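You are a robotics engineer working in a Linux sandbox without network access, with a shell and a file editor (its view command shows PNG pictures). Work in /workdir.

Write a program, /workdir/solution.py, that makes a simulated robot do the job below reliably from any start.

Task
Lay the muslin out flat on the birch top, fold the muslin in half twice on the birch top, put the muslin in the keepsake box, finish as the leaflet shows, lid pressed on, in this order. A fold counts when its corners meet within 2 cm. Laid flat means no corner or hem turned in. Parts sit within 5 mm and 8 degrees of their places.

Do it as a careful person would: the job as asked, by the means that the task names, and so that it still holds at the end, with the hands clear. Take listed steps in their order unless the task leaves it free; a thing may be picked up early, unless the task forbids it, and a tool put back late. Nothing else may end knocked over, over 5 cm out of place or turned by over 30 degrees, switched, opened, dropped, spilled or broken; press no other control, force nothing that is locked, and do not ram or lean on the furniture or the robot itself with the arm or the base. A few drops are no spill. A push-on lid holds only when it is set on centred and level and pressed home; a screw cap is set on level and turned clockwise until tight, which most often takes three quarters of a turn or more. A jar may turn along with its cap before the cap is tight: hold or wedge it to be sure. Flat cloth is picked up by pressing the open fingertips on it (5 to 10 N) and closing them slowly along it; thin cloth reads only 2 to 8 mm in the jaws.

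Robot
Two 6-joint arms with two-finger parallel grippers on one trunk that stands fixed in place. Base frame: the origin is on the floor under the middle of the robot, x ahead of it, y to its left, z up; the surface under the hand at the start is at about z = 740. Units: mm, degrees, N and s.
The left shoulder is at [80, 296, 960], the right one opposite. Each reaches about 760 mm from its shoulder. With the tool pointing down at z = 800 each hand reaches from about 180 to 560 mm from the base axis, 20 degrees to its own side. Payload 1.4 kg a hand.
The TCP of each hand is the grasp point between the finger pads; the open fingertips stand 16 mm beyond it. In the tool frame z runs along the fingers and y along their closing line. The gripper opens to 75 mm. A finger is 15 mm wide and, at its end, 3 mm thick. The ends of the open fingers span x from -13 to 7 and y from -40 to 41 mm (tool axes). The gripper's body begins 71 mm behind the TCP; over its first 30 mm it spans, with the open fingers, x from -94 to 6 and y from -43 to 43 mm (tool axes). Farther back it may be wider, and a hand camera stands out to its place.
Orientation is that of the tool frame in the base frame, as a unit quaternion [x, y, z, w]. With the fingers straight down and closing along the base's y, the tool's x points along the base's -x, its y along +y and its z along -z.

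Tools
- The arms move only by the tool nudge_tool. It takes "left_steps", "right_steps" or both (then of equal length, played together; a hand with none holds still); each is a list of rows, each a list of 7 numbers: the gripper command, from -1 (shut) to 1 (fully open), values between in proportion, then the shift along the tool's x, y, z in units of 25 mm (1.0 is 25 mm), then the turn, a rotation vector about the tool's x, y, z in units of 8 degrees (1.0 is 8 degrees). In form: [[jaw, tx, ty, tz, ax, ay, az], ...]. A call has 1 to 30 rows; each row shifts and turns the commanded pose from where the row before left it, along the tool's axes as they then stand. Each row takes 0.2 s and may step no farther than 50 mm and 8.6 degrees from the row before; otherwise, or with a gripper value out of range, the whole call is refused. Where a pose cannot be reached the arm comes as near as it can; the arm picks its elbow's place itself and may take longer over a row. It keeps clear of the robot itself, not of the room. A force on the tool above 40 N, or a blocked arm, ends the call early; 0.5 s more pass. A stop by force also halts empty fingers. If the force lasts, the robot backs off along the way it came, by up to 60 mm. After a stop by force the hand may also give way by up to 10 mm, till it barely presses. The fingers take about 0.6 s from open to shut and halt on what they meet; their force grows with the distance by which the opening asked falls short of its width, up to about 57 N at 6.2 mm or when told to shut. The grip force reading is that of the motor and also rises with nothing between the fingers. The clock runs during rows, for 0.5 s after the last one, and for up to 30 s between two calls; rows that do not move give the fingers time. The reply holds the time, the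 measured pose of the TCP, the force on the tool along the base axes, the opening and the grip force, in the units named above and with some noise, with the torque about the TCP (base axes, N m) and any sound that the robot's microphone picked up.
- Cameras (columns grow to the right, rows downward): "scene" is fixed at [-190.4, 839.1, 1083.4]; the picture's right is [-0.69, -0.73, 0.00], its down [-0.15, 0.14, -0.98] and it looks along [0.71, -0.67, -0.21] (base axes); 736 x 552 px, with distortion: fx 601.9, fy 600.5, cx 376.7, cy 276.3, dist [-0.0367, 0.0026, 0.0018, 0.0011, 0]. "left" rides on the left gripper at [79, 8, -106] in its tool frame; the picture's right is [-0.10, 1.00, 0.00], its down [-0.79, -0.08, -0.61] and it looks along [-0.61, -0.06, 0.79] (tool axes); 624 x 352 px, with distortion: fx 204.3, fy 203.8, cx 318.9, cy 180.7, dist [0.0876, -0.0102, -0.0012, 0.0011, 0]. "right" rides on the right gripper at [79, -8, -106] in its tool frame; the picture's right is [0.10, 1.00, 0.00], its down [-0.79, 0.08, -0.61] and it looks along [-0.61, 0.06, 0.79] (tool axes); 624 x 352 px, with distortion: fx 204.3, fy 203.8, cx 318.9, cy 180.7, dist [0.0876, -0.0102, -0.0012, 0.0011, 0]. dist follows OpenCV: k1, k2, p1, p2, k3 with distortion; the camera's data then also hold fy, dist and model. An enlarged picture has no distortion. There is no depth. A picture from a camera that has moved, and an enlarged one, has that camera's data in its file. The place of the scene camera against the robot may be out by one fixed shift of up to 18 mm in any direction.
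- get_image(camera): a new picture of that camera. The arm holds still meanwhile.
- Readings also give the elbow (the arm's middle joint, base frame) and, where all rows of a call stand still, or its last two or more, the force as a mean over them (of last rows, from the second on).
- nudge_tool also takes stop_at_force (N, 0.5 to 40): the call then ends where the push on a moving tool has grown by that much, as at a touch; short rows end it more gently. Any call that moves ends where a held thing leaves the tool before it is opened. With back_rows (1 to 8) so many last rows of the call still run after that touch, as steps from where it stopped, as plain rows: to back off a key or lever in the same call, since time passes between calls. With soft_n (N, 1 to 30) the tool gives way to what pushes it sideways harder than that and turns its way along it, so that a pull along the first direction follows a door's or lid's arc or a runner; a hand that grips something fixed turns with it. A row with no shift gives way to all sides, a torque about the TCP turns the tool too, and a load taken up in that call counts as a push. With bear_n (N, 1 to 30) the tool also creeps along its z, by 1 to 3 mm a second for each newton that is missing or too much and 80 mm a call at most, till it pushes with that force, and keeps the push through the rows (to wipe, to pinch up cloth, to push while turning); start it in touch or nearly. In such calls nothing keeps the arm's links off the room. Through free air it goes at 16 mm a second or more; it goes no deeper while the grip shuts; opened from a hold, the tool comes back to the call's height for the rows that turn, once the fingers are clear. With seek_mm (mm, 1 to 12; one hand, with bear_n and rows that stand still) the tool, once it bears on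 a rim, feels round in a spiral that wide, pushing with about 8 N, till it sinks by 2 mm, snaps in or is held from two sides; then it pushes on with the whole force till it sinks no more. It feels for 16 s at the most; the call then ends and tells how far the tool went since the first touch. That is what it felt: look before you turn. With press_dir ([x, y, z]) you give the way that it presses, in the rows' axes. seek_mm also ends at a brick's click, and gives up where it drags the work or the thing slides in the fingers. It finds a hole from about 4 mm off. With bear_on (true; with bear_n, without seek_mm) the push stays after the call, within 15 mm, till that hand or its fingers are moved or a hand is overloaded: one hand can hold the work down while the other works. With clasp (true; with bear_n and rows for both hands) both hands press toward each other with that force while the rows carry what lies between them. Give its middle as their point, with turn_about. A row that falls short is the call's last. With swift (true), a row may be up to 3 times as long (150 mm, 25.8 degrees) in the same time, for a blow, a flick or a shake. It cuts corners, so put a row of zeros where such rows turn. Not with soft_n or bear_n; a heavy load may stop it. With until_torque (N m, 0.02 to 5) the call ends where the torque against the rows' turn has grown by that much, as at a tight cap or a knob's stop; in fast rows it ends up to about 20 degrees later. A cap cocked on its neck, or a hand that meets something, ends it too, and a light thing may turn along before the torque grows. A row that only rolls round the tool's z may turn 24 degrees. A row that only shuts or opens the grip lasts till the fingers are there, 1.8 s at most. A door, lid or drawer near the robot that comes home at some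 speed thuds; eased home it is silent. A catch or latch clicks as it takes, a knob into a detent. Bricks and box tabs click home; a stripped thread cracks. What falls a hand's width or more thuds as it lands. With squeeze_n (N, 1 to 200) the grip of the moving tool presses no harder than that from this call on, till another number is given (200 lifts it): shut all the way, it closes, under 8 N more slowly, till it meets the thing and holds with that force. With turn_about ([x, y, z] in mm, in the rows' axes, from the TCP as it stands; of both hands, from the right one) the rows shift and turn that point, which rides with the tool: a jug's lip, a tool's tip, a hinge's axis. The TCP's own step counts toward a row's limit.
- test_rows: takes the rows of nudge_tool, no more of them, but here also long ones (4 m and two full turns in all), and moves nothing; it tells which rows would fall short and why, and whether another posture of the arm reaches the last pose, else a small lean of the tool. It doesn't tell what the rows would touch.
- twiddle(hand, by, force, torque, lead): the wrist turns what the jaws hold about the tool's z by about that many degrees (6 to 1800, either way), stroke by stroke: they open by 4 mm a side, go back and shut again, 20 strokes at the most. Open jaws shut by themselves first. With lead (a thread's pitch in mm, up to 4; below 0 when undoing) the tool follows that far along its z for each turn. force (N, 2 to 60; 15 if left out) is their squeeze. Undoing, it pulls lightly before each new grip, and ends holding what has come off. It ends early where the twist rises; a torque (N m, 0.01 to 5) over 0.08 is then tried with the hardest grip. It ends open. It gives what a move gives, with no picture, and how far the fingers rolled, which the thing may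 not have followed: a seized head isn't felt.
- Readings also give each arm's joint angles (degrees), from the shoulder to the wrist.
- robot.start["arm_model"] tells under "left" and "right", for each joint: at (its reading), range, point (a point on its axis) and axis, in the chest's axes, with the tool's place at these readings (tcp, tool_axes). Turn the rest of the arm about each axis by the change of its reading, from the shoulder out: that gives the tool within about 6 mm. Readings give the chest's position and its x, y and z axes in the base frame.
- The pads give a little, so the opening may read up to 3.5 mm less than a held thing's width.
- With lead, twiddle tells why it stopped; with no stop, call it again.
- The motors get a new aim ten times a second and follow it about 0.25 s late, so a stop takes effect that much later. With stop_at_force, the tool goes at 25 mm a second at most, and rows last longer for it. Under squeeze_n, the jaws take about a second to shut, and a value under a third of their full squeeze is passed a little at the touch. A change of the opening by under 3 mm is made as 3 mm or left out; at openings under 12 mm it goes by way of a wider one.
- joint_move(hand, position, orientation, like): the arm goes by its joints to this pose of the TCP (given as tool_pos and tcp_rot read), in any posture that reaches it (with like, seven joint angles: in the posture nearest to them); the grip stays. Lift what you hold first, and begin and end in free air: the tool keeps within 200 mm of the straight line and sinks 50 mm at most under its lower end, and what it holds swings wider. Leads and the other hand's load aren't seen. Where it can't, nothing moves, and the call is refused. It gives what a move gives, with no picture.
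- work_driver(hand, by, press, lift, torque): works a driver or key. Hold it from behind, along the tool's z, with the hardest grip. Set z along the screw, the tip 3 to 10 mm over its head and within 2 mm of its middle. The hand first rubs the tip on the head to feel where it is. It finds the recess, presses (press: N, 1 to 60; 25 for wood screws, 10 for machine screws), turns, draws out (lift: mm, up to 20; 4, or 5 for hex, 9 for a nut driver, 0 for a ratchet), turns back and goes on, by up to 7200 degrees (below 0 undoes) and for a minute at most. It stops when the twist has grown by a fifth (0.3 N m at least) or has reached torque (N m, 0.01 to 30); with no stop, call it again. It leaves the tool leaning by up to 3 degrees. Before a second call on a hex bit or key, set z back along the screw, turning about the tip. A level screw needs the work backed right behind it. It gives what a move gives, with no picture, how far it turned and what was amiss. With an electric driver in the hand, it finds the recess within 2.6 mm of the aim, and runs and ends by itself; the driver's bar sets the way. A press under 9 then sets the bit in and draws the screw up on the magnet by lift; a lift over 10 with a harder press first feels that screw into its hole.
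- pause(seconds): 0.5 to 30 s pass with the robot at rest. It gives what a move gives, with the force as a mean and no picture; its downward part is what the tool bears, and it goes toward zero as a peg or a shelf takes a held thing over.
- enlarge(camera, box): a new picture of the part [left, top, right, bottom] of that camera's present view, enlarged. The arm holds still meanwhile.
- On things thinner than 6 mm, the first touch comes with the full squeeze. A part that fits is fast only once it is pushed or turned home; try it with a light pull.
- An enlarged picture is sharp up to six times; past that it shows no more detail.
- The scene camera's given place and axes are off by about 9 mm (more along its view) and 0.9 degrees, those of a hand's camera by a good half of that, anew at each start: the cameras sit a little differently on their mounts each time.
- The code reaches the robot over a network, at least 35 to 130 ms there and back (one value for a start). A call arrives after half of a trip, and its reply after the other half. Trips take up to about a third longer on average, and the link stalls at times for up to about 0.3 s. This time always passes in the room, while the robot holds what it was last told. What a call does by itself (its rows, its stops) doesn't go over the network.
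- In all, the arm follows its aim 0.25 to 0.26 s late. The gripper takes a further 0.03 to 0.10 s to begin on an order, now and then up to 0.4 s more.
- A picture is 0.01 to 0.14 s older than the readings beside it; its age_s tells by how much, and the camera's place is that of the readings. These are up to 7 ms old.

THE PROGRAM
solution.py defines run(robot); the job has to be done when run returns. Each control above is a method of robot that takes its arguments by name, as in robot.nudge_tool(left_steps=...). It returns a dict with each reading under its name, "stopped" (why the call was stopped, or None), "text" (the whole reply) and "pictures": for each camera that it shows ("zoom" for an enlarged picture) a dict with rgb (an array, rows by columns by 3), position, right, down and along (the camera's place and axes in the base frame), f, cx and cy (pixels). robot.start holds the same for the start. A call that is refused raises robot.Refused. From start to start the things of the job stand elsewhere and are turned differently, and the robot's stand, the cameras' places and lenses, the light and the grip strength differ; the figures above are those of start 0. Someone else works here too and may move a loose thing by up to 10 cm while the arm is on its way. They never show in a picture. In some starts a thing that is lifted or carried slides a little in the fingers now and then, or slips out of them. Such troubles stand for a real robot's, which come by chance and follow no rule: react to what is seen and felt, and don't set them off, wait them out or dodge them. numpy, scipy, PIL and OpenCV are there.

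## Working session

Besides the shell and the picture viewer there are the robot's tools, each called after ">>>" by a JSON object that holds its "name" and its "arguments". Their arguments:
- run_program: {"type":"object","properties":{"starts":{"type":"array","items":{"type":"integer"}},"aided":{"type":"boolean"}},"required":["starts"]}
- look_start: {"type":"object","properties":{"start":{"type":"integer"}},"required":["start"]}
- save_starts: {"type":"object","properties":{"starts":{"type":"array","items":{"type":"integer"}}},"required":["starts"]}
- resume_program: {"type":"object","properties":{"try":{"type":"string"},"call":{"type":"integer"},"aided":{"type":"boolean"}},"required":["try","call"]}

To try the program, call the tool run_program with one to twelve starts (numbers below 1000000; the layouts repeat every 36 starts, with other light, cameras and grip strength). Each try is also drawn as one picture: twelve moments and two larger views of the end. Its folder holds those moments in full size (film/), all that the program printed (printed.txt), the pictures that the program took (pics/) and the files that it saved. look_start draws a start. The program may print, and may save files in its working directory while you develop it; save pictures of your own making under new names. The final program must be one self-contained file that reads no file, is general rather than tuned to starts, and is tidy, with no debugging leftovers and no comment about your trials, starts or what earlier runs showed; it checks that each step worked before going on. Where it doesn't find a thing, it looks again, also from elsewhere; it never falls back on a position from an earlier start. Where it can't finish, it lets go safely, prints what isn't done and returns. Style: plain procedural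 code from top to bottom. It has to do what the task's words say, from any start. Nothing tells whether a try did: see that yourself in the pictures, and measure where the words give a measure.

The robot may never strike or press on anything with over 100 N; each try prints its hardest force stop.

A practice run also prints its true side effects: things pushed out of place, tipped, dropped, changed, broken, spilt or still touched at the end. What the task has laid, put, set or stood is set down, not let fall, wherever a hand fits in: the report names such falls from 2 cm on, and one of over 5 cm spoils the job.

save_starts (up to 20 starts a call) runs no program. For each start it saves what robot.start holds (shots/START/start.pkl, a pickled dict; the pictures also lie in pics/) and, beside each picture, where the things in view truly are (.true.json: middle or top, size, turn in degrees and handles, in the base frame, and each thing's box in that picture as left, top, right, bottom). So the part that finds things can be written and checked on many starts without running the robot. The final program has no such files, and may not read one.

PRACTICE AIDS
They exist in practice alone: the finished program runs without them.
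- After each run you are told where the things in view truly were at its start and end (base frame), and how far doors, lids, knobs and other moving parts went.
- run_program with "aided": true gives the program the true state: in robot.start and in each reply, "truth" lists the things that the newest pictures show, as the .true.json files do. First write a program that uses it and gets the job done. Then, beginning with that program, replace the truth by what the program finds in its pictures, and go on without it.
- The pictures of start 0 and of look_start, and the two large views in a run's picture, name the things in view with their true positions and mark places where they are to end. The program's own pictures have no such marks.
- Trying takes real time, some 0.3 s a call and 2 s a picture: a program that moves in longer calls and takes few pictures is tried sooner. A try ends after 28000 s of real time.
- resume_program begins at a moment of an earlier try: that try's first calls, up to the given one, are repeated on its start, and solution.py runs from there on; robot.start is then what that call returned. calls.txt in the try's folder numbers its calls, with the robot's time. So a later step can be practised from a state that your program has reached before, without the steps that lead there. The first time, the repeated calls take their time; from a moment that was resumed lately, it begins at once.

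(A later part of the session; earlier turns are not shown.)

```bash
cd /workdir; cat src/p3_cloth.py
```

```text
# ---------------------------------------------------------------- room for the hands

MUSLIN = 271.
HAND_BODY = np.array([[-44, 0, z] + 50 * heading(a) for a in range(0, 360, 30) for z in (-71, -120, -166)]
                     + [[x, y, z] for x in (55, 100) for y in (-28, 28) for z in (-95, -125)])
FINGER_PROFILE = [(6, -70), (6, 16), (-5, 16), (-39, -24), (-55, -35), (-94, -46)]
FINGER = np.vstack([np.linspace([a[0], 0, a[1]], [b[0], 0, b[1]], 9) for a, b in zip(FINGER_PROFILE, FINGER_PROFILE[1:])])
BLOCKS = [('box', (101 * x, 101 * y, 35), (4 + 100 * abs(y), 4 + 100 * abs(x), 35)) for x, y in ((1, 0), (-1, 0), (0, 1), (0, -1))]
BLOCKS += [(name, (0, 0, SIZE[name][2] / 2), np.divide(SIZE[name], 2)) for name in ('lid', 'tray', 'tin', 'brick')]


def clear(pose, width=56, margin=10, taken=None):
    """Whether a hand in that pose stays off the wall, the leaflets and all things but the one to be taken."""
    points = placed(np.vstack([HAND_BODY, FINGER + (width / 2 + 2) * Y, FINGER - (width / 2 + 2) * Y]), pose)
    ahead, left, up = (points - STATE['home'][0]).T
    if np.any((left < margin - 812 + 34 * (up > 170)) | (ahead > 265 + up / 2)):
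        return False
    return not any(np.all(abs((points - THINGS[name][0]) @ THINGS[name][1] - middle) < np.add(half, margin), 1).any()
                   for name, middle, half in BLOCKS if name != taken and name in THINGS)


def apart(poses):
    left, right = (placed(np.vstack([HAND_BODY, [[0, -30, FINGERTIP], [0, 30, FINGERTIP]]]), poses[hand]) for hand in HANDS)
    return np.linalg.norm(left[:, None] - right, axis=-1).min() > 45


def lane(forward=0., left=0., z=TABLE):
    """A point of the free lane between box and lid, measured from the middle of its near end."""
    return at_height(STATE['lane'] + [forward, left, 0], z)


# ---------------------------------------------------------------- seeing the muslin

def muslin_outline(views, middle):
    """Points 2 mm apart round the part of the table that some view shows green and none shows bare."""
    grid = ground(middle, (640, 840), TABLE + 2, 1.5)
    pixels = [project(view, grid) for view in views]
    green, wood = (np.any([sample(colour(view, name), at) > 0 for view, at in zip(views, pixels)], 0)
                   for name in ('green', 'wood'))
    mask = cv2.morphologyEx(np.uint8(green & ~wood), cv2.MORPH_OPEN, np.ones((3, 3), np.uint8))
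    contours = cv2.findContours(mask, cv2.RETR_EXTERNAL, cv2.CHAIN_APPROX_NONE)[0]
    if not contours or max(map(cv2.contourArea, contours)) < 1500:
        return None
    cells = max(contours, key=cv2.contourArea)[:, 0]
    points = grid[cells[:, 1], cells[:, 0], :2]
    points = (points + np.roll(points, 1, 0) + np.roll(points, -1, 0)) / 3
    run = np.r_[0, np.cumsum(distance(points[1:], points[:-1]))]
    along = np.arange(0, run[-1], 2)
    return np.stack([np.interp(along, run, points[:, 0]), np.interp(along, run, points[:, 1]), 0 * along + TABLE], 1)


def see_muslin():
    for height, aside in ((1020, 150), (1100, 260)):
        move_both({hand: leaning(hand, lane(120, aside * SIDE[hand], height), downward(-80 * SIDE[hand], 12))
                   for hand in HANDS}, jaw=75, rest=2)
        views = [picture(hand) for hand in HANDS]
        edge = muslin_outline(views, lane(120))
        if edge is not None:
            grid = ground(lane(300), (200, 500), TABLE + 5, 5.)
            pink = np.any([sample(colour(view, 'pink'), project(view, grid)) > 0 for view in views], 0)
            STATE['shirt'] = grid[cv2.erode(np.uint8(pink), np.ones((2, 2), np.uint8)) > 0]
            return views, edge
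    raise RuntimeError('the muslin is not to be seen')


def spread(edge):
    """The share of the muslin's area that its outline covers."""
    return cv2.contourArea(np.float32(edge[:, :2])) / MUSLIN ** 2


def tips(views, edge):
    """The outline's tips: place, way inward, and doubt that it is a free corner, which is sharp and unshaded."""
    def angles(steps):
        a, b = ((np.roll(edge, s, 0) - edge)[:, :2] @ [1, 1j] for s in (steps, -steps))
        return np.degrees(np.angle(a / b)) % 360, np.angle(a / abs(a) + b / abs(b), deg=True)

    (wide, inward), (fine, _) = angles(15), angles(5)
    if np.mean(wide) > 180:
        wide, fine = 360 - wide, 360 - fine
    sharpest = np.min([np.roll(wide + fine, s) for s in range(-12, 13)], 0)
    grid = ground(edge.mean(0), (460, 460), TABLE + 2, 2.)
    mask = cv2.fillPoly(np.zeros(grid.shape[:2], np.uint8), [np.int32((edge - grid[0, 0])[:, 1::-1] / 2 + .5)], 1)
    inside = grid[cv2.erode(mask, np.ones((5, 5), np.uint8)) > 0]
    levels = [sample(view['rgb'][..., 1], project(view, inside)) for view in views]
    light = np.min([level / (np.percentile(level, 70) + .01) for level in levels], 0)
    found = []
    for i in np.nonzero((wide + fine == sharpest) & (wide < 140))[0]:
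        shade = 1 - np.percentile(np.r_[light[distance(inside, edge[i]) < 40], 1], 5)
        doubt = max(wide[i] - 95, 0) / 20 + max(fine[i] - 120, 0) / 30 + 3 * np.clip(shade - .1, 0, .5)
        found.append((edge[i], heading(inward[i]), doubt))
    return found


def rectangle(edge, about=0.):
    """The pose, with a yaw near that given, and the length and width of the rectangle that encloses the outline."""
    middle, size, yaw = cv2.minAreaRect(np.float32(edge[:, :2]))
    size = np.array(size if abs(wrap(yaw - about, 180)) < 45 else size[::-1])
    return (at_height(middle, TABLE), turn((about + wrap(yaw - about, 90)) * Z)), size


def corners(edge, about=0.):
    """Where the outline's four sides would meet: place, way inward, and how far the outline falls short of it."""
    pose, size = rectangle(edge, about)
    local, sides, found = ((edge - pose[0]) @ pose[1])[:, :2], {}, {}
    for axis in (0, 1):
        for sign in (-1, 1):
            points = local[(sign * local[:, axis] > size[axis] / 4) & (abs(local[:, 1 - axis]) < size[1 - axis] * .4)]
            line = cv2.fitLine(np.float32(points), cv2.DIST_L1, 0, .01, .01).ravel()
            sides[axis, sign] = np.cross([*line[2:], 1], [*(line[2:] + line[:2]), 1])
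    for end in (-1, 1):
        for hand in HANDS:
            meeting = np.cross(sides[0, end], sides[1, SIDE[hand]])
            point, inward = placed([*meeting[:2] / meeting[2], 0], pose), -unit(pose[1] @ [end, SIDE[hand], 0])
            found[end, hand] = point, inward, np.min((edge - point) @ inward)
    return found


def is_square(edge):
    size = rectangle(edge)[1]
    return spread(edge) > .85 and size.min() > MUSLIN - 20 and size.max() < MUSLIN + 25


# ---------------------------------------------------------------- handling the muslin

LAY = [(70, 296), (45, 294), (22, 290), (8, 284), (0, 278), (0, 274), (0, 272), (0, 272), (0, 272), (25, 265),
       (50, 258), (78, 249), (106, 236), (135, 217), (163, 192), (191, 162), (219, 131), (247, 99), (275, 68)]
LEAN = 30.
SCOOP = 1.4
FIRST_FOLD = [(0, 165), (0, 165), (0, 151), (12, 143), (30, 137), (50, 131), (70, 124), (90, 115), (110, 103),
              (130, 88), (150, 69), (170, 47), (186, 27)]


def pinch_pose(hand, spot, yaw, pitch, roll=0):
    rotation = downward(yaw, pitch, roll)
    pose = spot - rotation @ [np.clip(pitch, -5, 5), 0, FINGERTIP], rotation
    fits = reachable(hand, pose, 5) and reachable(hand, (pose[0] + 25 * Z, rotation), 2) and clear(pose)
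    return pose if fits and np.all(distance(STATE['shirt'], spot) > 45) else None


def corner_pinch(hand, tip, yaw, pitch, depth):
    """The pose in which one finger lands inside that tip and the other, a little lower, beyond its edge."""
    point, inward = tip[:2]
    side = np.sign(heading(yaw + 90) @ inward)
    return pinch_pose(hand, point + 20 * inward + (depth - 14) * side * heading(yaw + 90), yaw, pitch, SCOOP * side)


def facing_poses(pose_for, axis=90.):
    """Of the poses that pose_for(hand, yaw, pitch) offers, those in which the hands best face each other."""
    options = {}
    for hand in HANDS:
        tries = [(2 * splay ** 2 + pitch ** 2, pose_for(hand, axis - 90 - 88 * SIDE[hand] + splay, pitch))
                 for splay in (-45, -30, -15, 0, 15, 30, 45) for pitch in range(8, 45, 6)]
        options[hand] = [option for option in tries if option[1]]
    pairs = [(a + b, {'left': left, 'right': right}) for a, left in options['left'] for b, right in options['right']]
    return next((poses for _, poses in sorted(pairs, key=lambda pair: pair[0]) if apart(poses)), None)


def pair_poses(ends, depth):
    return facing_poses(lambda hand, yaw, pitch: corner_pinch(hand, ends[hand], yaw, pitch, depth),
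                        bearing(ends['left'][0] - ends['right'][0]))


def single_pose(hand, spot, inward, scoop=0):
    """The most upright pose with the fingers' ends at that spot, closing about along inward; scoop dips the outer one."""
    tries = [(splay, pitch, flip) for splay in (0, -15, 15, -30, 30) for pitch in range(-16, 41, 8) for flip in (-90, 90)]
    for splay, pitch, flip in sorted(tries, key=lambda option: 9 * option[0] ** 2 + option[1] ** 2):
        yaw = bearing(inward) + flip + splay
        pose = abs(wrap(yaw - azimuth(hand, spot))) < 100 and pinch_pose(hand, spot, yaw, pitch, -scoop * flip / 90)
        if pose:
            return pose
    return None


def holding(hand):
    return JAW[hand] == 0 and opening(hand) > .5


def lift(hands, height, **options):
    return move_both({hand: raised(hand, aimed(hand), height) for hand in hands}, **options)


def press_down(poses):
    """Lowers the hands onto the table at these poses, and keeps them true to them until they press on it."""
    heights = []
    while len(heights) < 4 or len(heights) < 11 and np.any(np.subtract(heights[-4], heights[-1]) > 2):
        aims = {}
        for hand, pose in poses.items():
            position, rotation = corrected(hand, pose)
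            aims[hand] = at_height(position, max(aimed(hand)[0][2] - 9, where(hand)[0][2] - 16)), rotation
        move_both(aims, step=6)
        heights.append([where(hand)[0][2] for hand in poses])


def close_slowly(hands, gap=0):
    """Shuts the fingers in the smallest steps that they can make, so that all layers under them come along."""
    width, last = JAW[next(iter(hands))], max(gap, 12)
    steps = np.r_[np.linspace(width, last, int((width - last) / 3.1) + 1)[1:], gap]
    JAW.update(dict.fromkeys(hands, float(gap)))
    send({hand: [[step / 37.5 - 1, 0, 0, 0, 0, 0, 0] for step in steps] for hand in hands})


def pinch(poses, width=38.):
    """Presses the open fingertips on the cloth and closes them along it. True if every hand holds some."""
    near = {hand: (position + 14 * Z, rotation) for hand, (position, rotation) in poses.items()}
    move_both({hand: raised(hand, pose, 100) for hand, pose in poses.items()}, jaw=width)
    if move_both(near, step=25):
        home_in(near, 2, 2)
        aims = {hand: aimed(hand) for hand in poses}
        press_down(poses)
        close_slowly(poses)
        move_both(aims, step=12)
    if all(map(holding, poses)):
        return True
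    grip(poses, 45)
    lift(poses, 110, step=30)
    return False


def let_go(hands, away):
    """Opens the fingers a little and draws them off the cloth that way and up."""
    grip(hands, 30)
    paths = {}
    for hand in hands:
        position, rotation = aimed(hand)
        paths[hand] = [leaning(hand, position + run * away + rise * Z, rotation)
                       for run, rise in ((8, 6), (16, 14), (22, 26), (25, 45), (25, 75), (25, 110))]
    play(paths)


def abreast(middle, half, lean=0., axis=90.):
    """Poses of the hands facing each other across middle, with the fingers leant forward as far as they can be."""
    poses, least = {}, int(np.clip((120 - half) * .55, 8, 42))
    for hand in HANDS:
        point, yaw = middle + SIDE[hand] * half * heading(axis), axis - 90 - 85 * SIDE[hand]
        tries = ((point, turn(-angle * heading(axis)) @ downward(yaw, pitch)) for angle in np.linspace(lean, 0, 12)
                 for pitch in range(least, least + (23 if point[2] < 800 and not lean else 1), 2))
        poses[hand] = (next((pose for pose in tries if reachable(hand, pose, 5)), None)
                       or leaning(hand, point, downward(yaw, least)))
    return poses


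def glide(poses, **options):
    return play({hand: [pair[hand] for pair in poses] for hand in HANDS}, **options)


def span():
    return distance(where('left')[0], where('right')[0])


def hang(tension):
    """Lifts the muslin and draws the hands apart until it is taut between them. Gives half of their distance."""
    lift(HANDS, 45)
    first = {hand: aimed(hand) for hand in HANDS}
    start, axis = (first['left'][0] + first['right'][0]) / 2, bearing(first['left'][0] - first['right'][0])
    half, end, poses = min(span() / 2, 120), lane(215, 0, TABLE + 292), []
    last = abreast(end, half)
    for part in np.linspace(0, 1, 11)[1:]:
        middle = at_height(start + part * (end - start), start[2] + part ** .6 * (end[2] - start[2]))
        poses.append({hand: leaning(hand, middle + SIDE[hand] * half * heading(axis + part * (90 - axis)),
                                    between(first[hand], last[hand], part)[1]) for hand in HANDS})
    glide(poses, rest=1)
    lag = min(2 * half - span(), 0)
    while half < 136 and 2 * half - span() < tension + lag and all(map(holding, HANDS)):
        half += 5
        move_both(abreast(end, half))
    return span() / 2


def lay(half, lean=LEAN, height=44):
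    """Lets the hanging muslin down while the hands draw it toward the robot, so that its lower hem trails."""
    glide([abreast(lane(335 - run, 0, TABLE + z), half, lean * np.clip((run - 100) / 120, 0, 1)) for run, z in LAY])
    poses = abreast(lane(83 - height, 0, TABLE + height), half - 4, lean)
    move_both(poses, step=15)
    home_in(poses, 4, 1)
    let_go(HANDS, -X)


def best_pair(views, edge, dice, avoid, depth):
    """Pinch poses on the two tips that most likely are neighbouring corners, and the side where the cloth lies."""
    found, options = tips(views, edge), []
    for left in found:
        for right in found:
            gap = left[0] - right[0]
            length = np.linalg.norm(gap)
            if not 70 < length < 300 or abs(bearing(gap) - 90) > 85:
                continue
            across = np.cross(edge - left[0], gap)[:, 2] / length
            trail = np.sign(across.mean())
            cost = (left[2] + right[2] + min(across.max(), -across.min()) / 30 + abs(bearing(gap) - 90) / 90
                    + min(abs(length - 262) / 35, 2.5) + dice() + avoid.get(trail, 0))
            options.append((cost, {'left': left, 'right': right}, trail))
    for _, ends, trail in sorted(options, key=lambda option: option[0]):
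        poses = pair_poses(ends, depth)
        if poses:
            return poses, trail
    return None, 0


def drop_in_lane(hand):
    """Carries what one hand holds of the muslin over the lane and lets it down there."""
    rotation = downward(-40 * SIDE[hand])
    lift([hand], 150)
    move(hand, *(leaning(hand, lane(x, y * SIDE[hand], z), rotation)
                 for x, y, z in ((200, 0, 1080), (220, -30, 1020), (160, 20, 900), (60, 70, 790))), step=30)
    let_go([hand], 0 * X)


def nearer_hand(point):
    """The hand on that point's side of the lane; the other one is moved out of its way."""
    hand = HANDS[int(point[1] < lane()[1])]
    park(HANDS[hand == 'left'])
    return hand


def fetch_muslin(views, edge, dice, depth):
    """Takes the muslin by one tip and brings it into the lane."""
    for point, inward, _ in sorted(tips(views, edge), key=lambda tip: tip[2] + distance(tip[0], lane(130)) / 100 + dice()):
        hand = nearer_hand(point)
        pose = single_pose(hand, point + (8 + depth) * inward, inward, SCOOP)
        if pose:
            return pinch({hand: pose}) and drop_in_lane(hand)
    raise RuntimeError('the muslin lies out of reach')


def shake_out(edge, poses):
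    """Hangs the muslin between the hands and lays it down again. True if both hands kept their hold."""
    if not pinch(poses):
        return False
    half = hang(8 if is_square(edge) else 12)
    held = [hand for hand in HANDS if holding(hand)]
    if len(held) == 2:
        lay(half)
    elif held:
        park(HANDS[held[0] == 'left'], jaw=75)
        drop_in_lane(held[0])
    return len(held) == 2


def smooth_corner(edge, key):
    """Pins the muslin with one hand and strokes a corner outward with the other, which opens a flap on top."""
    point, inward, gap = corners(edge)[key]
    hand, pin = key[1], HANDS[key[1] == 'left']
    spots, stroke = {hand: point + (2 * gap + 25) * inward, pin: point + 260 * inward}, -(2 * gap + 33) * inward

    def pose_for(which, yaw, pitch):
        free = which == pin or pinch_pose(hand, spots[hand] + stroke, yaw, pitch)
        return free and pinch_pose(which, spots[which], yaw, pitch)

    poses = facing_poses(pose_for)
    if not poses:
        return
    move_both({which: raised(which, pose, 100) for which, pose in poses.items()}, jaw=0)
    near = {which: (pose[0] + 14 * Z, pose[1]) for which, pose in poses.items()}
    if move_both(near, step=25):
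        home_in(near, 3, 2)
        press_down(poses)
        heights = {hand: where(hand)[0][2] - 2, pin: aimed(pin)[0][2] - 8}
        move_both({which: (at_height(aimed(which)[0], z), aimed(which)[1]) for which, z in heights.items()}, step=6)
        shift(hand, stroke, step=7)
    lift(HANDS, 100, step=25)


def in_lane(edge):
    middle, rotation = rectangle(edge)[0]
    return np.all(abs(middle - lane(160)) < [45, 35, 1]) and abs(bearing(rotation[:, 0])) < 16


def flatten(stuck=0):
    """Works on the muslin until it lies flat in the lane, and gives its outline then."""
    dice, before, smoothed, near_cost = np.random.default_rng(stuck), 0, False, 1.5
    for attempt in range(24):
        views, edge = see_muslin()
        stuck, before = stuck + 1 if spread(edge) < before + .04 else stuck * (attempt == 0), spread(edge)
        poses = None
        if is_square(edge):
            found = corners(edge)
            turned = [key for key in found if found[key][2] > 8 + attempt * .3]
            if not turned and spread(edge) > .97 - attempt * .0015 and in_lane(edge):
                return edge
            if turned and not smoothed and spread(edge) > .91:
                for key in turned:
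                    smooth_corner(edge, key)
                smoothed = True
                continue
            poses = pair_poses({hand: (point + max(gap - 6, 0) * inward, inward)
                                for hand in HANDS for point, inward, gap in [found[1, hand]]}, 4)
        depth = 4 + 22 * (stuck > 1 and stuck % 2 == 0 and spread(edge) < .7)
        poses = poses or best_pair(views, edge, lambda: dice.random() * min(stuck, 3), {1: near_cost}, depth)[0]
        if not poses or stuck % 5 == 4 and spread(edge) < .7:
            fetch_muslin(views, edge, dice.random, depth)
        elif shake_out(edge, poses):
            near_cost, smoothed = 2.5, False
    raise RuntimeError('the muslin does not lie flat')


def fold_once(edge):
    """Lifts the muslin by its middle line, so that it hangs double, and lays it down. True if the hands kept hold."""
    found = corners(edge)
    spots = {hand: (found[-1, hand][0] + found[1, hand][0]) / 2 for hand in HANDS}
    across = unit(spots['left'] - spots['right'])
    poses = facing_poses(lambda hand, yaw, pitch: pinch_pose(hand, spots[hand] - 14 * SIDE[hand] * across, yaw, pitch),
                         bearing(across))
    if not poses or not pinch(poses):
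        return False
    half, middle = span() / 2 + 3, (spots['left'] + spots['right']) / 2
    move_both(abreast(middle + 60 * Z, half, 0, bearing(across)), step=25)
    glide([abreast(middle + part * (lane(230) - middle) + z * Z, half, 0, 90 + (1 - part) * (bearing(across) - 90))
           for part, z in ((0, 100), (.1, 135), (.4, 160), (.7, 165))]
          + [abreast(lane(230 - run, 0, TABLE + z), half) for run, z in FIRST_FOLD])
    held = all(map(holding, HANDS))
    let_go(HANDS, -X)
    return held
```

```bash
cd /workdir; cat src/p5_brink.py src/p6_job.py; cat dev/e63.py
```

```text
# ---------------------------------------------------------------- folding at the table's edge

FOLD_UP = [(0, 15, 1), (.03, 32, 1), (.08, 50, .96), (.14, 65, .84), (.22, 79, .64), (.31, 90, .36), (.4, 97, .04), (.5, 100, -.3)]
HOLD = 64.                                          # how far from the first crease the strip's end is held
FOLD_OVER = [(.58, 96, 26), (.66, 89, 34), (.74, 80, 43), (.82, 69, 51), (.89, 57, 57), (.95, 44, 57), (1, 24, 57)]
STOW_UP = [(0, 20, 1), (15, 60, .85), (35, 110, .5), (50, 170, .2), (60, 245, 0)]
STOW_DOWN = [(-10, 245, 0), (-55, 215, -5), (-65, 175, -10), (-50, 145, -15), (-25, 115, -20), (5, 88, -25), (35, 62, -25),
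             (60, 42, -25), (75, 30, -25)]


def brink(along, out=0.):
    """A point at the table's left edge, or that far beyond it."""
    return placed([along, out, 0], STATE['brink'])


def find_brink():
    """Finds the table's left edge, where the light top gives way to the darker floor."""
    STATE['brink'] = STATE['home'][0] + [-145, 165, 0], turn(30 * Z)
    view = look('left', brink(110, -40), 20, 200)
    grid = ground((110, 0), (160, 120), 0, 1.)
    level = cv2.GaussianBlur(np.log(sample(view['rgb'][..., 1], project(view, placed(grid, STATE['brink']))) + .05), (0, 0), 1.5)
    points = grid[np.arange(len(grid)), np.argmin(np.gradient(level, axis=1), 1), :2]
    slope, offset = theilslopes(points[:, 1], points[:, 0], method='joint')[:2]
    say('   brink', slope, offset, np.median(abs(points @ [-slope, 1] - offset)))
    if np.median(abs(points @ [-slope, 1] - offset)) > 3:
        raise RuntimeError("the table's edge was not found")
    STATE['brink'] = brink(0, offset), turn((30 + bearing([1, slope])) * Z)


def watch_muslin(spot):
    """The muslin's outline, as the left hand sees it from two sides of that spot."""
    return muslin_outline([look('left', spot, azimuth('left', spot) / 2 + splay, 190) for splay in (-45, 15)], spot)


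def folded(edge, folds, yaw, slack=22):
    """Whether the outline is that of the muslin folded in half so many times."""
    if edge is None:
        return False
    excess = rectangle(edge, yaw)[1] - [MUSLIN / 2, MUSLIN / folds]
    return np.all(abs(excess) < slack) and spread(edge) > .4 / folds


def drag_muslin(spot, goal, spin):
    """Presses both fingers on the muslin at that spot and slides all its layers to the goal, turning them by spin."""
    for yaw in sorted(range(-120, 91, 5), key=lambda yaw: abs(yaw + spin / 2 + 75)):
        first, last = pinch_pose('left', spot, yaw, 8), pinch_pose('left', goal, yaw + spin, 8)
        if first and last:
            break
    else:
        return
    near = first[0] + 14 * Z, first[1]
    move('left', raised('left', first, 80), near, jaw=75)
    home_in({'left': near}, 2)
    press_down({'left': first})
    log = []
    for part in np.linspace(0, 1, 2 + int(max(distance(spot, goal) / 35, abs(spin) / 14))):
        position, rotation = corrected('left', between(first, last, part), 1)
        log.append(round(np.degrees(np.arcsin(where('left')[1][2, 1])), 1))
        move('left', (at_height(position, where('left')[0][2] - 17), rotation), step=3)
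    say('   dragged', yaw, round(spin), where('left')[0] - last[0], turn_vector(where('left')[1] @ last[1].T), 'slopes', np.array(log))
    lift(['left'], 80, step=20)


def draw_muslin(edge, folds, yaw, lead, goal, goal_yaw):
    """Drags the folded muslin, which faces about along yaw, till it faces along goal_yaw with its point lead at the goal."""
    for attempt in range(6):
        if not folded(edge, folds, yaw, 35):
            break
        (middle, rotation), size = rectangle(edge, yaw)
        point, spin = middle + rotation[:, :2] @ (size / 2 * lead), wrap(goal_yaw - bearing(rotation[:, 0]))
        off = np.r_[((point - goal) @ STATE['brink'][1])[:2], spin]
        say('   off', off, size)
        if np.all(abs(off) < np.multiply([12, 6, 7], 1 + attempt / 5)):
            return edge
        spot = middle + 60 * (folds == 1) * rotation[:, 1]
        drag_muslin(spot, goal + turn(spin * Z) @ (spot - point), spin + np.clip(spin, -3, 3))
        edge, yaw = watch_muslin(goal + turn(spin * Z) @ (middle - point)), goal_yaw
    return None


def tipped(ends, lean, stance):
    """The left hand's pose with its fingers' ends there, leant to the right about the way that it faces."""
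    yaw, pitch = stance[1:3]
    rotation = turn(lean * heading(yaw)) @ downward(yaw, pitch)
    return ends - rotation @ [0, 0, FINGERTIP], rotation


def choose_stance(way_on, wanted):
    """Where along the edge, and with what yaw, pitch and lean, the left hand can take an overhang and go on from it."""
    options = [(along, yaw, pitch, lean) for along in range(55, 106, 10) for yaw in range(6, 31, 4)
               for pitch in range(0, 26, 5) for lean in (-50, -42, -34)]
    for stance in sorted(options, key=lambda stance: np.linalg.norm(np.subtract(stance, wanted) / [15, 6, 10, 6])):
        along, yaw, _, lean = stance
        way = [(-out, 5, lean) for out in (-8, 45)] + way_on
        if along + 2.7 * (yaw - 30) < 82 and all(reachable('left', tipped(
                brink(along, 16) - back * heading(yaw + 90) + z * Z, angle, stance), 5) for back, z, angle in way):
            return stance
    raise RuntimeError("the table's edge is out of reach")


def take_overhang(ends, stance):
    """Slips the fingers over and under the overhang, as far as that spot, and shuts them. True if they hold it."""
    out, lean = heading(stance[1] + 90), stance[3]
    grasp = tipped(ends + 2 * Z, lean, stance)
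    move('left', *(leaning('left', *tipped(ends + 42 * out + z * Z, part * lean, stance)) for z, part in ((60, .6), (3, 1))),
         jaw=56, step=25)
    move('left', grasp, step=10)
    home_in({'left': grasp}, 1.5); closeup('left', 130)
    grip(['left'], 0); closeup('left', 130); say('   took', opening('left'), (ends_at('left') - ends) @ turn(stance[1] * Z), stance); muslin('took')
    if holding('left') and opening('left') < 8:
        return True
    grip(['left'], 56)
    shift('left', 42 * out, step=15)
    lift(['left'], 100)
    return False


def strip_end(guess, axes, side):
    """Looks down on the strip's left (1) or right (-1) end. Gives the point that is to be held there, or to lie there."""
    edge = muslin_outline([picture('left')], guess)
    if edge is None:
        return guess
    local = (edge - guess) @ axes
    beside = local[(abs(side * local[:, 1] + 25) < 15) & (abs(local[:, 0] + HOLD) < 25), 0]
    end = local[(abs(local[:, 0] - 35) < 20) & (abs(local[:, 1]) < 25), 1]
    say('   end', side, len(beside), len(end), [np.median(beside) + HOLD, np.median(end)], 'at', guess)
    return guess + axes @ [np.median(beside) + HOLD, np.median(end), 0] if min(len(beside), len(end)) > 8 else guess


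def fold_again(edge):
    """Draws the strip's left end over the table's edge, takes it there, and turns it over onto the right end.

    Gives the outline that the muslin has then, and the way that it faces.
    """
    stance = choose_stance([(235 * part, z, lean) for part, z, lean in FOLD_OVER], (70, 24, 12, -50))
    along, yaw, pitch, lean = stance
    for _ in range(3):
        edge = draw_muslin(edge, 1, yaw / 2, (0, 1), brink(along, 32), yaw)
        if edge is None:
            break
        found = corners(edge, yaw)
        left, right = (found[-1, hand][0] + HOLD * unit(found[1, hand][0] - found[-1, hand][0]) for hand in HANDS)
        axes = turn((bearing(left - right) - 90) * Z)
        stance = along, bearing(axes[:, 0]), pitch, lean
        move('left', leaning('left', *tipped(left + 70 * Z, 0, stance)), jaw=75, rest=2)
        left = strip_end(left, axes, 1)
        if take_overhang(left - 16 * axes[:, 1], stance):
            start = at_height(placed(FINGERTIP * Z, where('left')), TABLE)
            lap = ((start - left) @ axes) * [1, -1, 0] + 3 * Y

            def arc(end, way):
                return [leaning('left', *tipped(start + part * (end + axes @ lap - start) + z * Z, angle, stance))
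                        for part, z, angle in way]

            play({'left': arc(right, [(part, z, share * lean) for part, z, share in FOLD_UP] + FOLD_OVER[:3])}, rest=2); muslin('mid')
            right = strip_end(right, axes, -1); closeup('left', 300)
            poses = arc(right, FOLD_OVER[3:])
            play({'left': poses})
            home_in({'left': poses[-1]}, 1.5); muslin('down'); closeup('left', 200); picture('left'); DBG['axes'] = axes; say('   ends', left, right, 'lap', lap, 'start', start, 'final', ends_at('left'), 'yaw', stance[1])
            let_go(['left'], -axes[:, 1])
            return watch_muslin(right + 68 * axes[:, 1]), stance[1]
        edge = watch_muslin((left + right) / 2)
    return None, yaw


def stow_muslin(edge, yaw):
    """Draws the packet's four corners over the table's edge, takes them together, and lays the packet in the box."""
    stance = choose_stance([(back, z, -40 * share) for back, z, share in STOW_UP], (55, 24, 12, -50))
    facing = stance[1] + 135
    for _ in range(3):
        edge, yaw = draw_muslin(edge, 2, yaw, (1, -1), brink(stance[0], 46), facing), facing
        if edge is None:
            break
        corner, inward, _ = corners(edge, facing)[1, 'right']
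        stance = stance[0], bearing(inward) + 90, *stance[2:]
        if take_overhang(corner + 30 * inward, stance):
            start = placed(FINGERTIP * Z, where('left'))
            play({'left': [leaning('left', *tipped(start + back * inward + z * Z, share * stance[3], stance))
                           for back, z, share in STOW_UP]}, rest=2); muslin('hung'); closeup('left', 300)
            way = 0, bearing(THINGS['box'][1][:, 0]) + 45, 15
            move('left', *(leaning('left', *tipped(THINGS['box'][0] + run * heading(way[1] + 90) + z * Z, lean, way))
                           for run, z, lean in STOW_DOWN), step=22); muslin('laid'); closeup('left', 300)
            held = holding('left')
            grip(['left'], 30)
            shift('left', 12 * heading(way[1] + 90) + 25 * Z, step=10)
            lift(['left'], 90, step=30)
            return held
        edge = watch_muslin(corner + 96 * inward)
    return False


# ---------------------------------------------------------------- the job

def slide_box(spot):
    """Draws the box along the table to that spot by its right wall."""
    for attempt in range(4):
        if not locate('left', 'box'):
            break
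        position, rotation = THINGS['box'] = THINGS['box'][0], seat('lid')[1]
        if distance(position, spot) < 12 and abs(bearing(rotation[:, 0])) < 4:
            park('left')
            return
        far = distance(shoulder('left'), spot) > 450
        grasp = pitched('left', placed([-10, -102, 52], THINGS['box']), bearing(rotation[:, 0]), 12 * far)
        move('left', raised('left', grasp, 100), raised('left', grasp, 40), jaw=30)
        if lower('left', grasp) < 8:
            grip(['left'], 0)
            note_grasp('left', THINGS['box'])
            goal = hand_for((spot, np.eye(3)))
            move('left', corrected('left', goal, 1), step=15)
            home_in({'left': goal}, 3, 2)
            THINGS['box'] = upright((at_height(in_hand('left')[0], TABLE), in_hand('left')[1]))
            grip(['left'], 30)
        lift(['left'], 60)
    raise RuntimeError('the box could not be moved')


def clear_lane():
    """Moves the lid to the right and the box to the left, which leaves room for the muslin between them."""
    home = STATE['home'][0]
    STATE['middle'] = np.array([max(home[0] - 25, 320), max(home[1] - 315, -20), TABLE])
    for name in ('tray', 'tin', 'brick'):
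        if not locate('right', name):
            raise RuntimeError(f'the {name} was not found')
    x = max(home[0] - 65, 265)
    y = max([home[1] - 560] + [THINGS[name][0][1] + 148 for name in ('tin', 'brick') if THINGS[name][0][0] < x + 146])
    bring('lid', np.array([x, y, TABLE + 5]))
    tray_end = placed([[x, y, 0] for x in (-28, 28) for y in (-100, 100)], THINGS['tray'])[:, 1].max()
    STATE['lane'] = np.array([max(home[0] - 105, 255), max(home[1] - 225, tray_end + 170), TABLE])
    slide_box(home + [160, 245, 0])


def stowed():
    """Whether the muslin is seen to lie within the box."""
    views = [look('left', placed([-20, 0, 10], THINGS['box']), yaw, 190) for yaw in (-25, 15)]
    edge = muslin_outline(views, THINGS['box'][0])
    return edge is not None and np.all(over('box', edge, 8))


def pack_muslin():
    """Lays the muslin flat, folds it twice and puts it in the box. A step that spoils it sends it back to the start."""
    for _ in range(3):
        edge = flatten()
        fold_once(edge)
        edge = see_muslin()[1]
        for _ in range(3):
            if folded(edge, 1):
                fold_again(edge)
                edge = see_muslin()[1]
        for _ in range(3):
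            if folded(edge, 2):
                if stow_muslin(edge) and stowed():
                    return
                edge = see_muslin()[1]
    raise RuntimeError('the muslin could not be folded and put in the box')


def withdraw():
    """Sets down whatever a hand holds, and takes both hands clear."""
    for hand in HANDS:
        if JAW[hand] == 0 and opening(hand) > 8:
            lower(hand, (at_height(where(hand)[0], TABLE + FINGERTIP), where(hand)[1]))
        grip([hand], 75)
        lift([hand], 100)
        park(hand)


def run(robot):
    to_do = ['muslin', 'tray', 'tin', 'brick', 'lid']
    begin(robot)
    try:
        calibrate()
        STATE['home'] = THINGS['box']
        clear_lane()
        pack_muslin()
        to_do.remove('muslin')
        park('right')
        slide_box(STATE['home'][0])
        while to_do:
            put_in_place(to_do[0])
            to_do.pop(0)
        print('Done: the muslin is folded, the box is packed and its lid is pressed on.')
    except (RuntimeError, robot.Refused) as trouble:
        print(f'Stopped, because {trouble}. Not in place: {", ".join(to_do) or "the box"}.')
        withdraw()
def quick_flat():
    dice, before, stuck, near_cost = np.random.default_rng(0), 0, 0, 1.5
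    for attempt in range(12):
        views, edge = see_muslin()
        stuck, before = stuck + 1 if spread(edge) < before + .04 else 0, spread(edge)
        poses = None
        if is_square(edge):
            found = corners(edge)
            if max(f[2] for f in found.values()) < 8 + attempt and spread(edge) > .96 - attempt * .004 and in_lane(edge):
                say('FLAT'); mark('flat'); return edge
            poses = pair_poses({hand: (point + max(gap - 6, 0) * inward, inward) for hand in HANDS for point, inward, gap in [found[1, hand]]}, 4)
        depth = 4 + 22 * (stuck > 1 and stuck % 2 == 0 and spread(edge) < .7)
        poses = poses or best_pair(views, edge, lambda: dice.random() * min(stuck, 3), {1: near_cost}, depth)[0]
        if not poses or stuck % 5 == 4 and spread(edge) < .7: fetch_muslin(views, edge, dice.random, depth)
        elif shake_out(edge, poses): near_cost = 2.5
    raise RuntimeError('not flat')
def main(robot):
    begin(robot); calibrate(); STATE['home'] = THINGS['box']; clear_lane(); find_brink(); edge = quick_flat()
    for _ in range(3):
        fold_once(edge); edge = see_muslin()[1]
        if not is_square(edge): break
    if not folded(edge, 1, 0): return
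    mark('strip'); park('right')
    edge, yaw = fold_again(edge)
    stow_muslin(edge, yaw); stowed()
```

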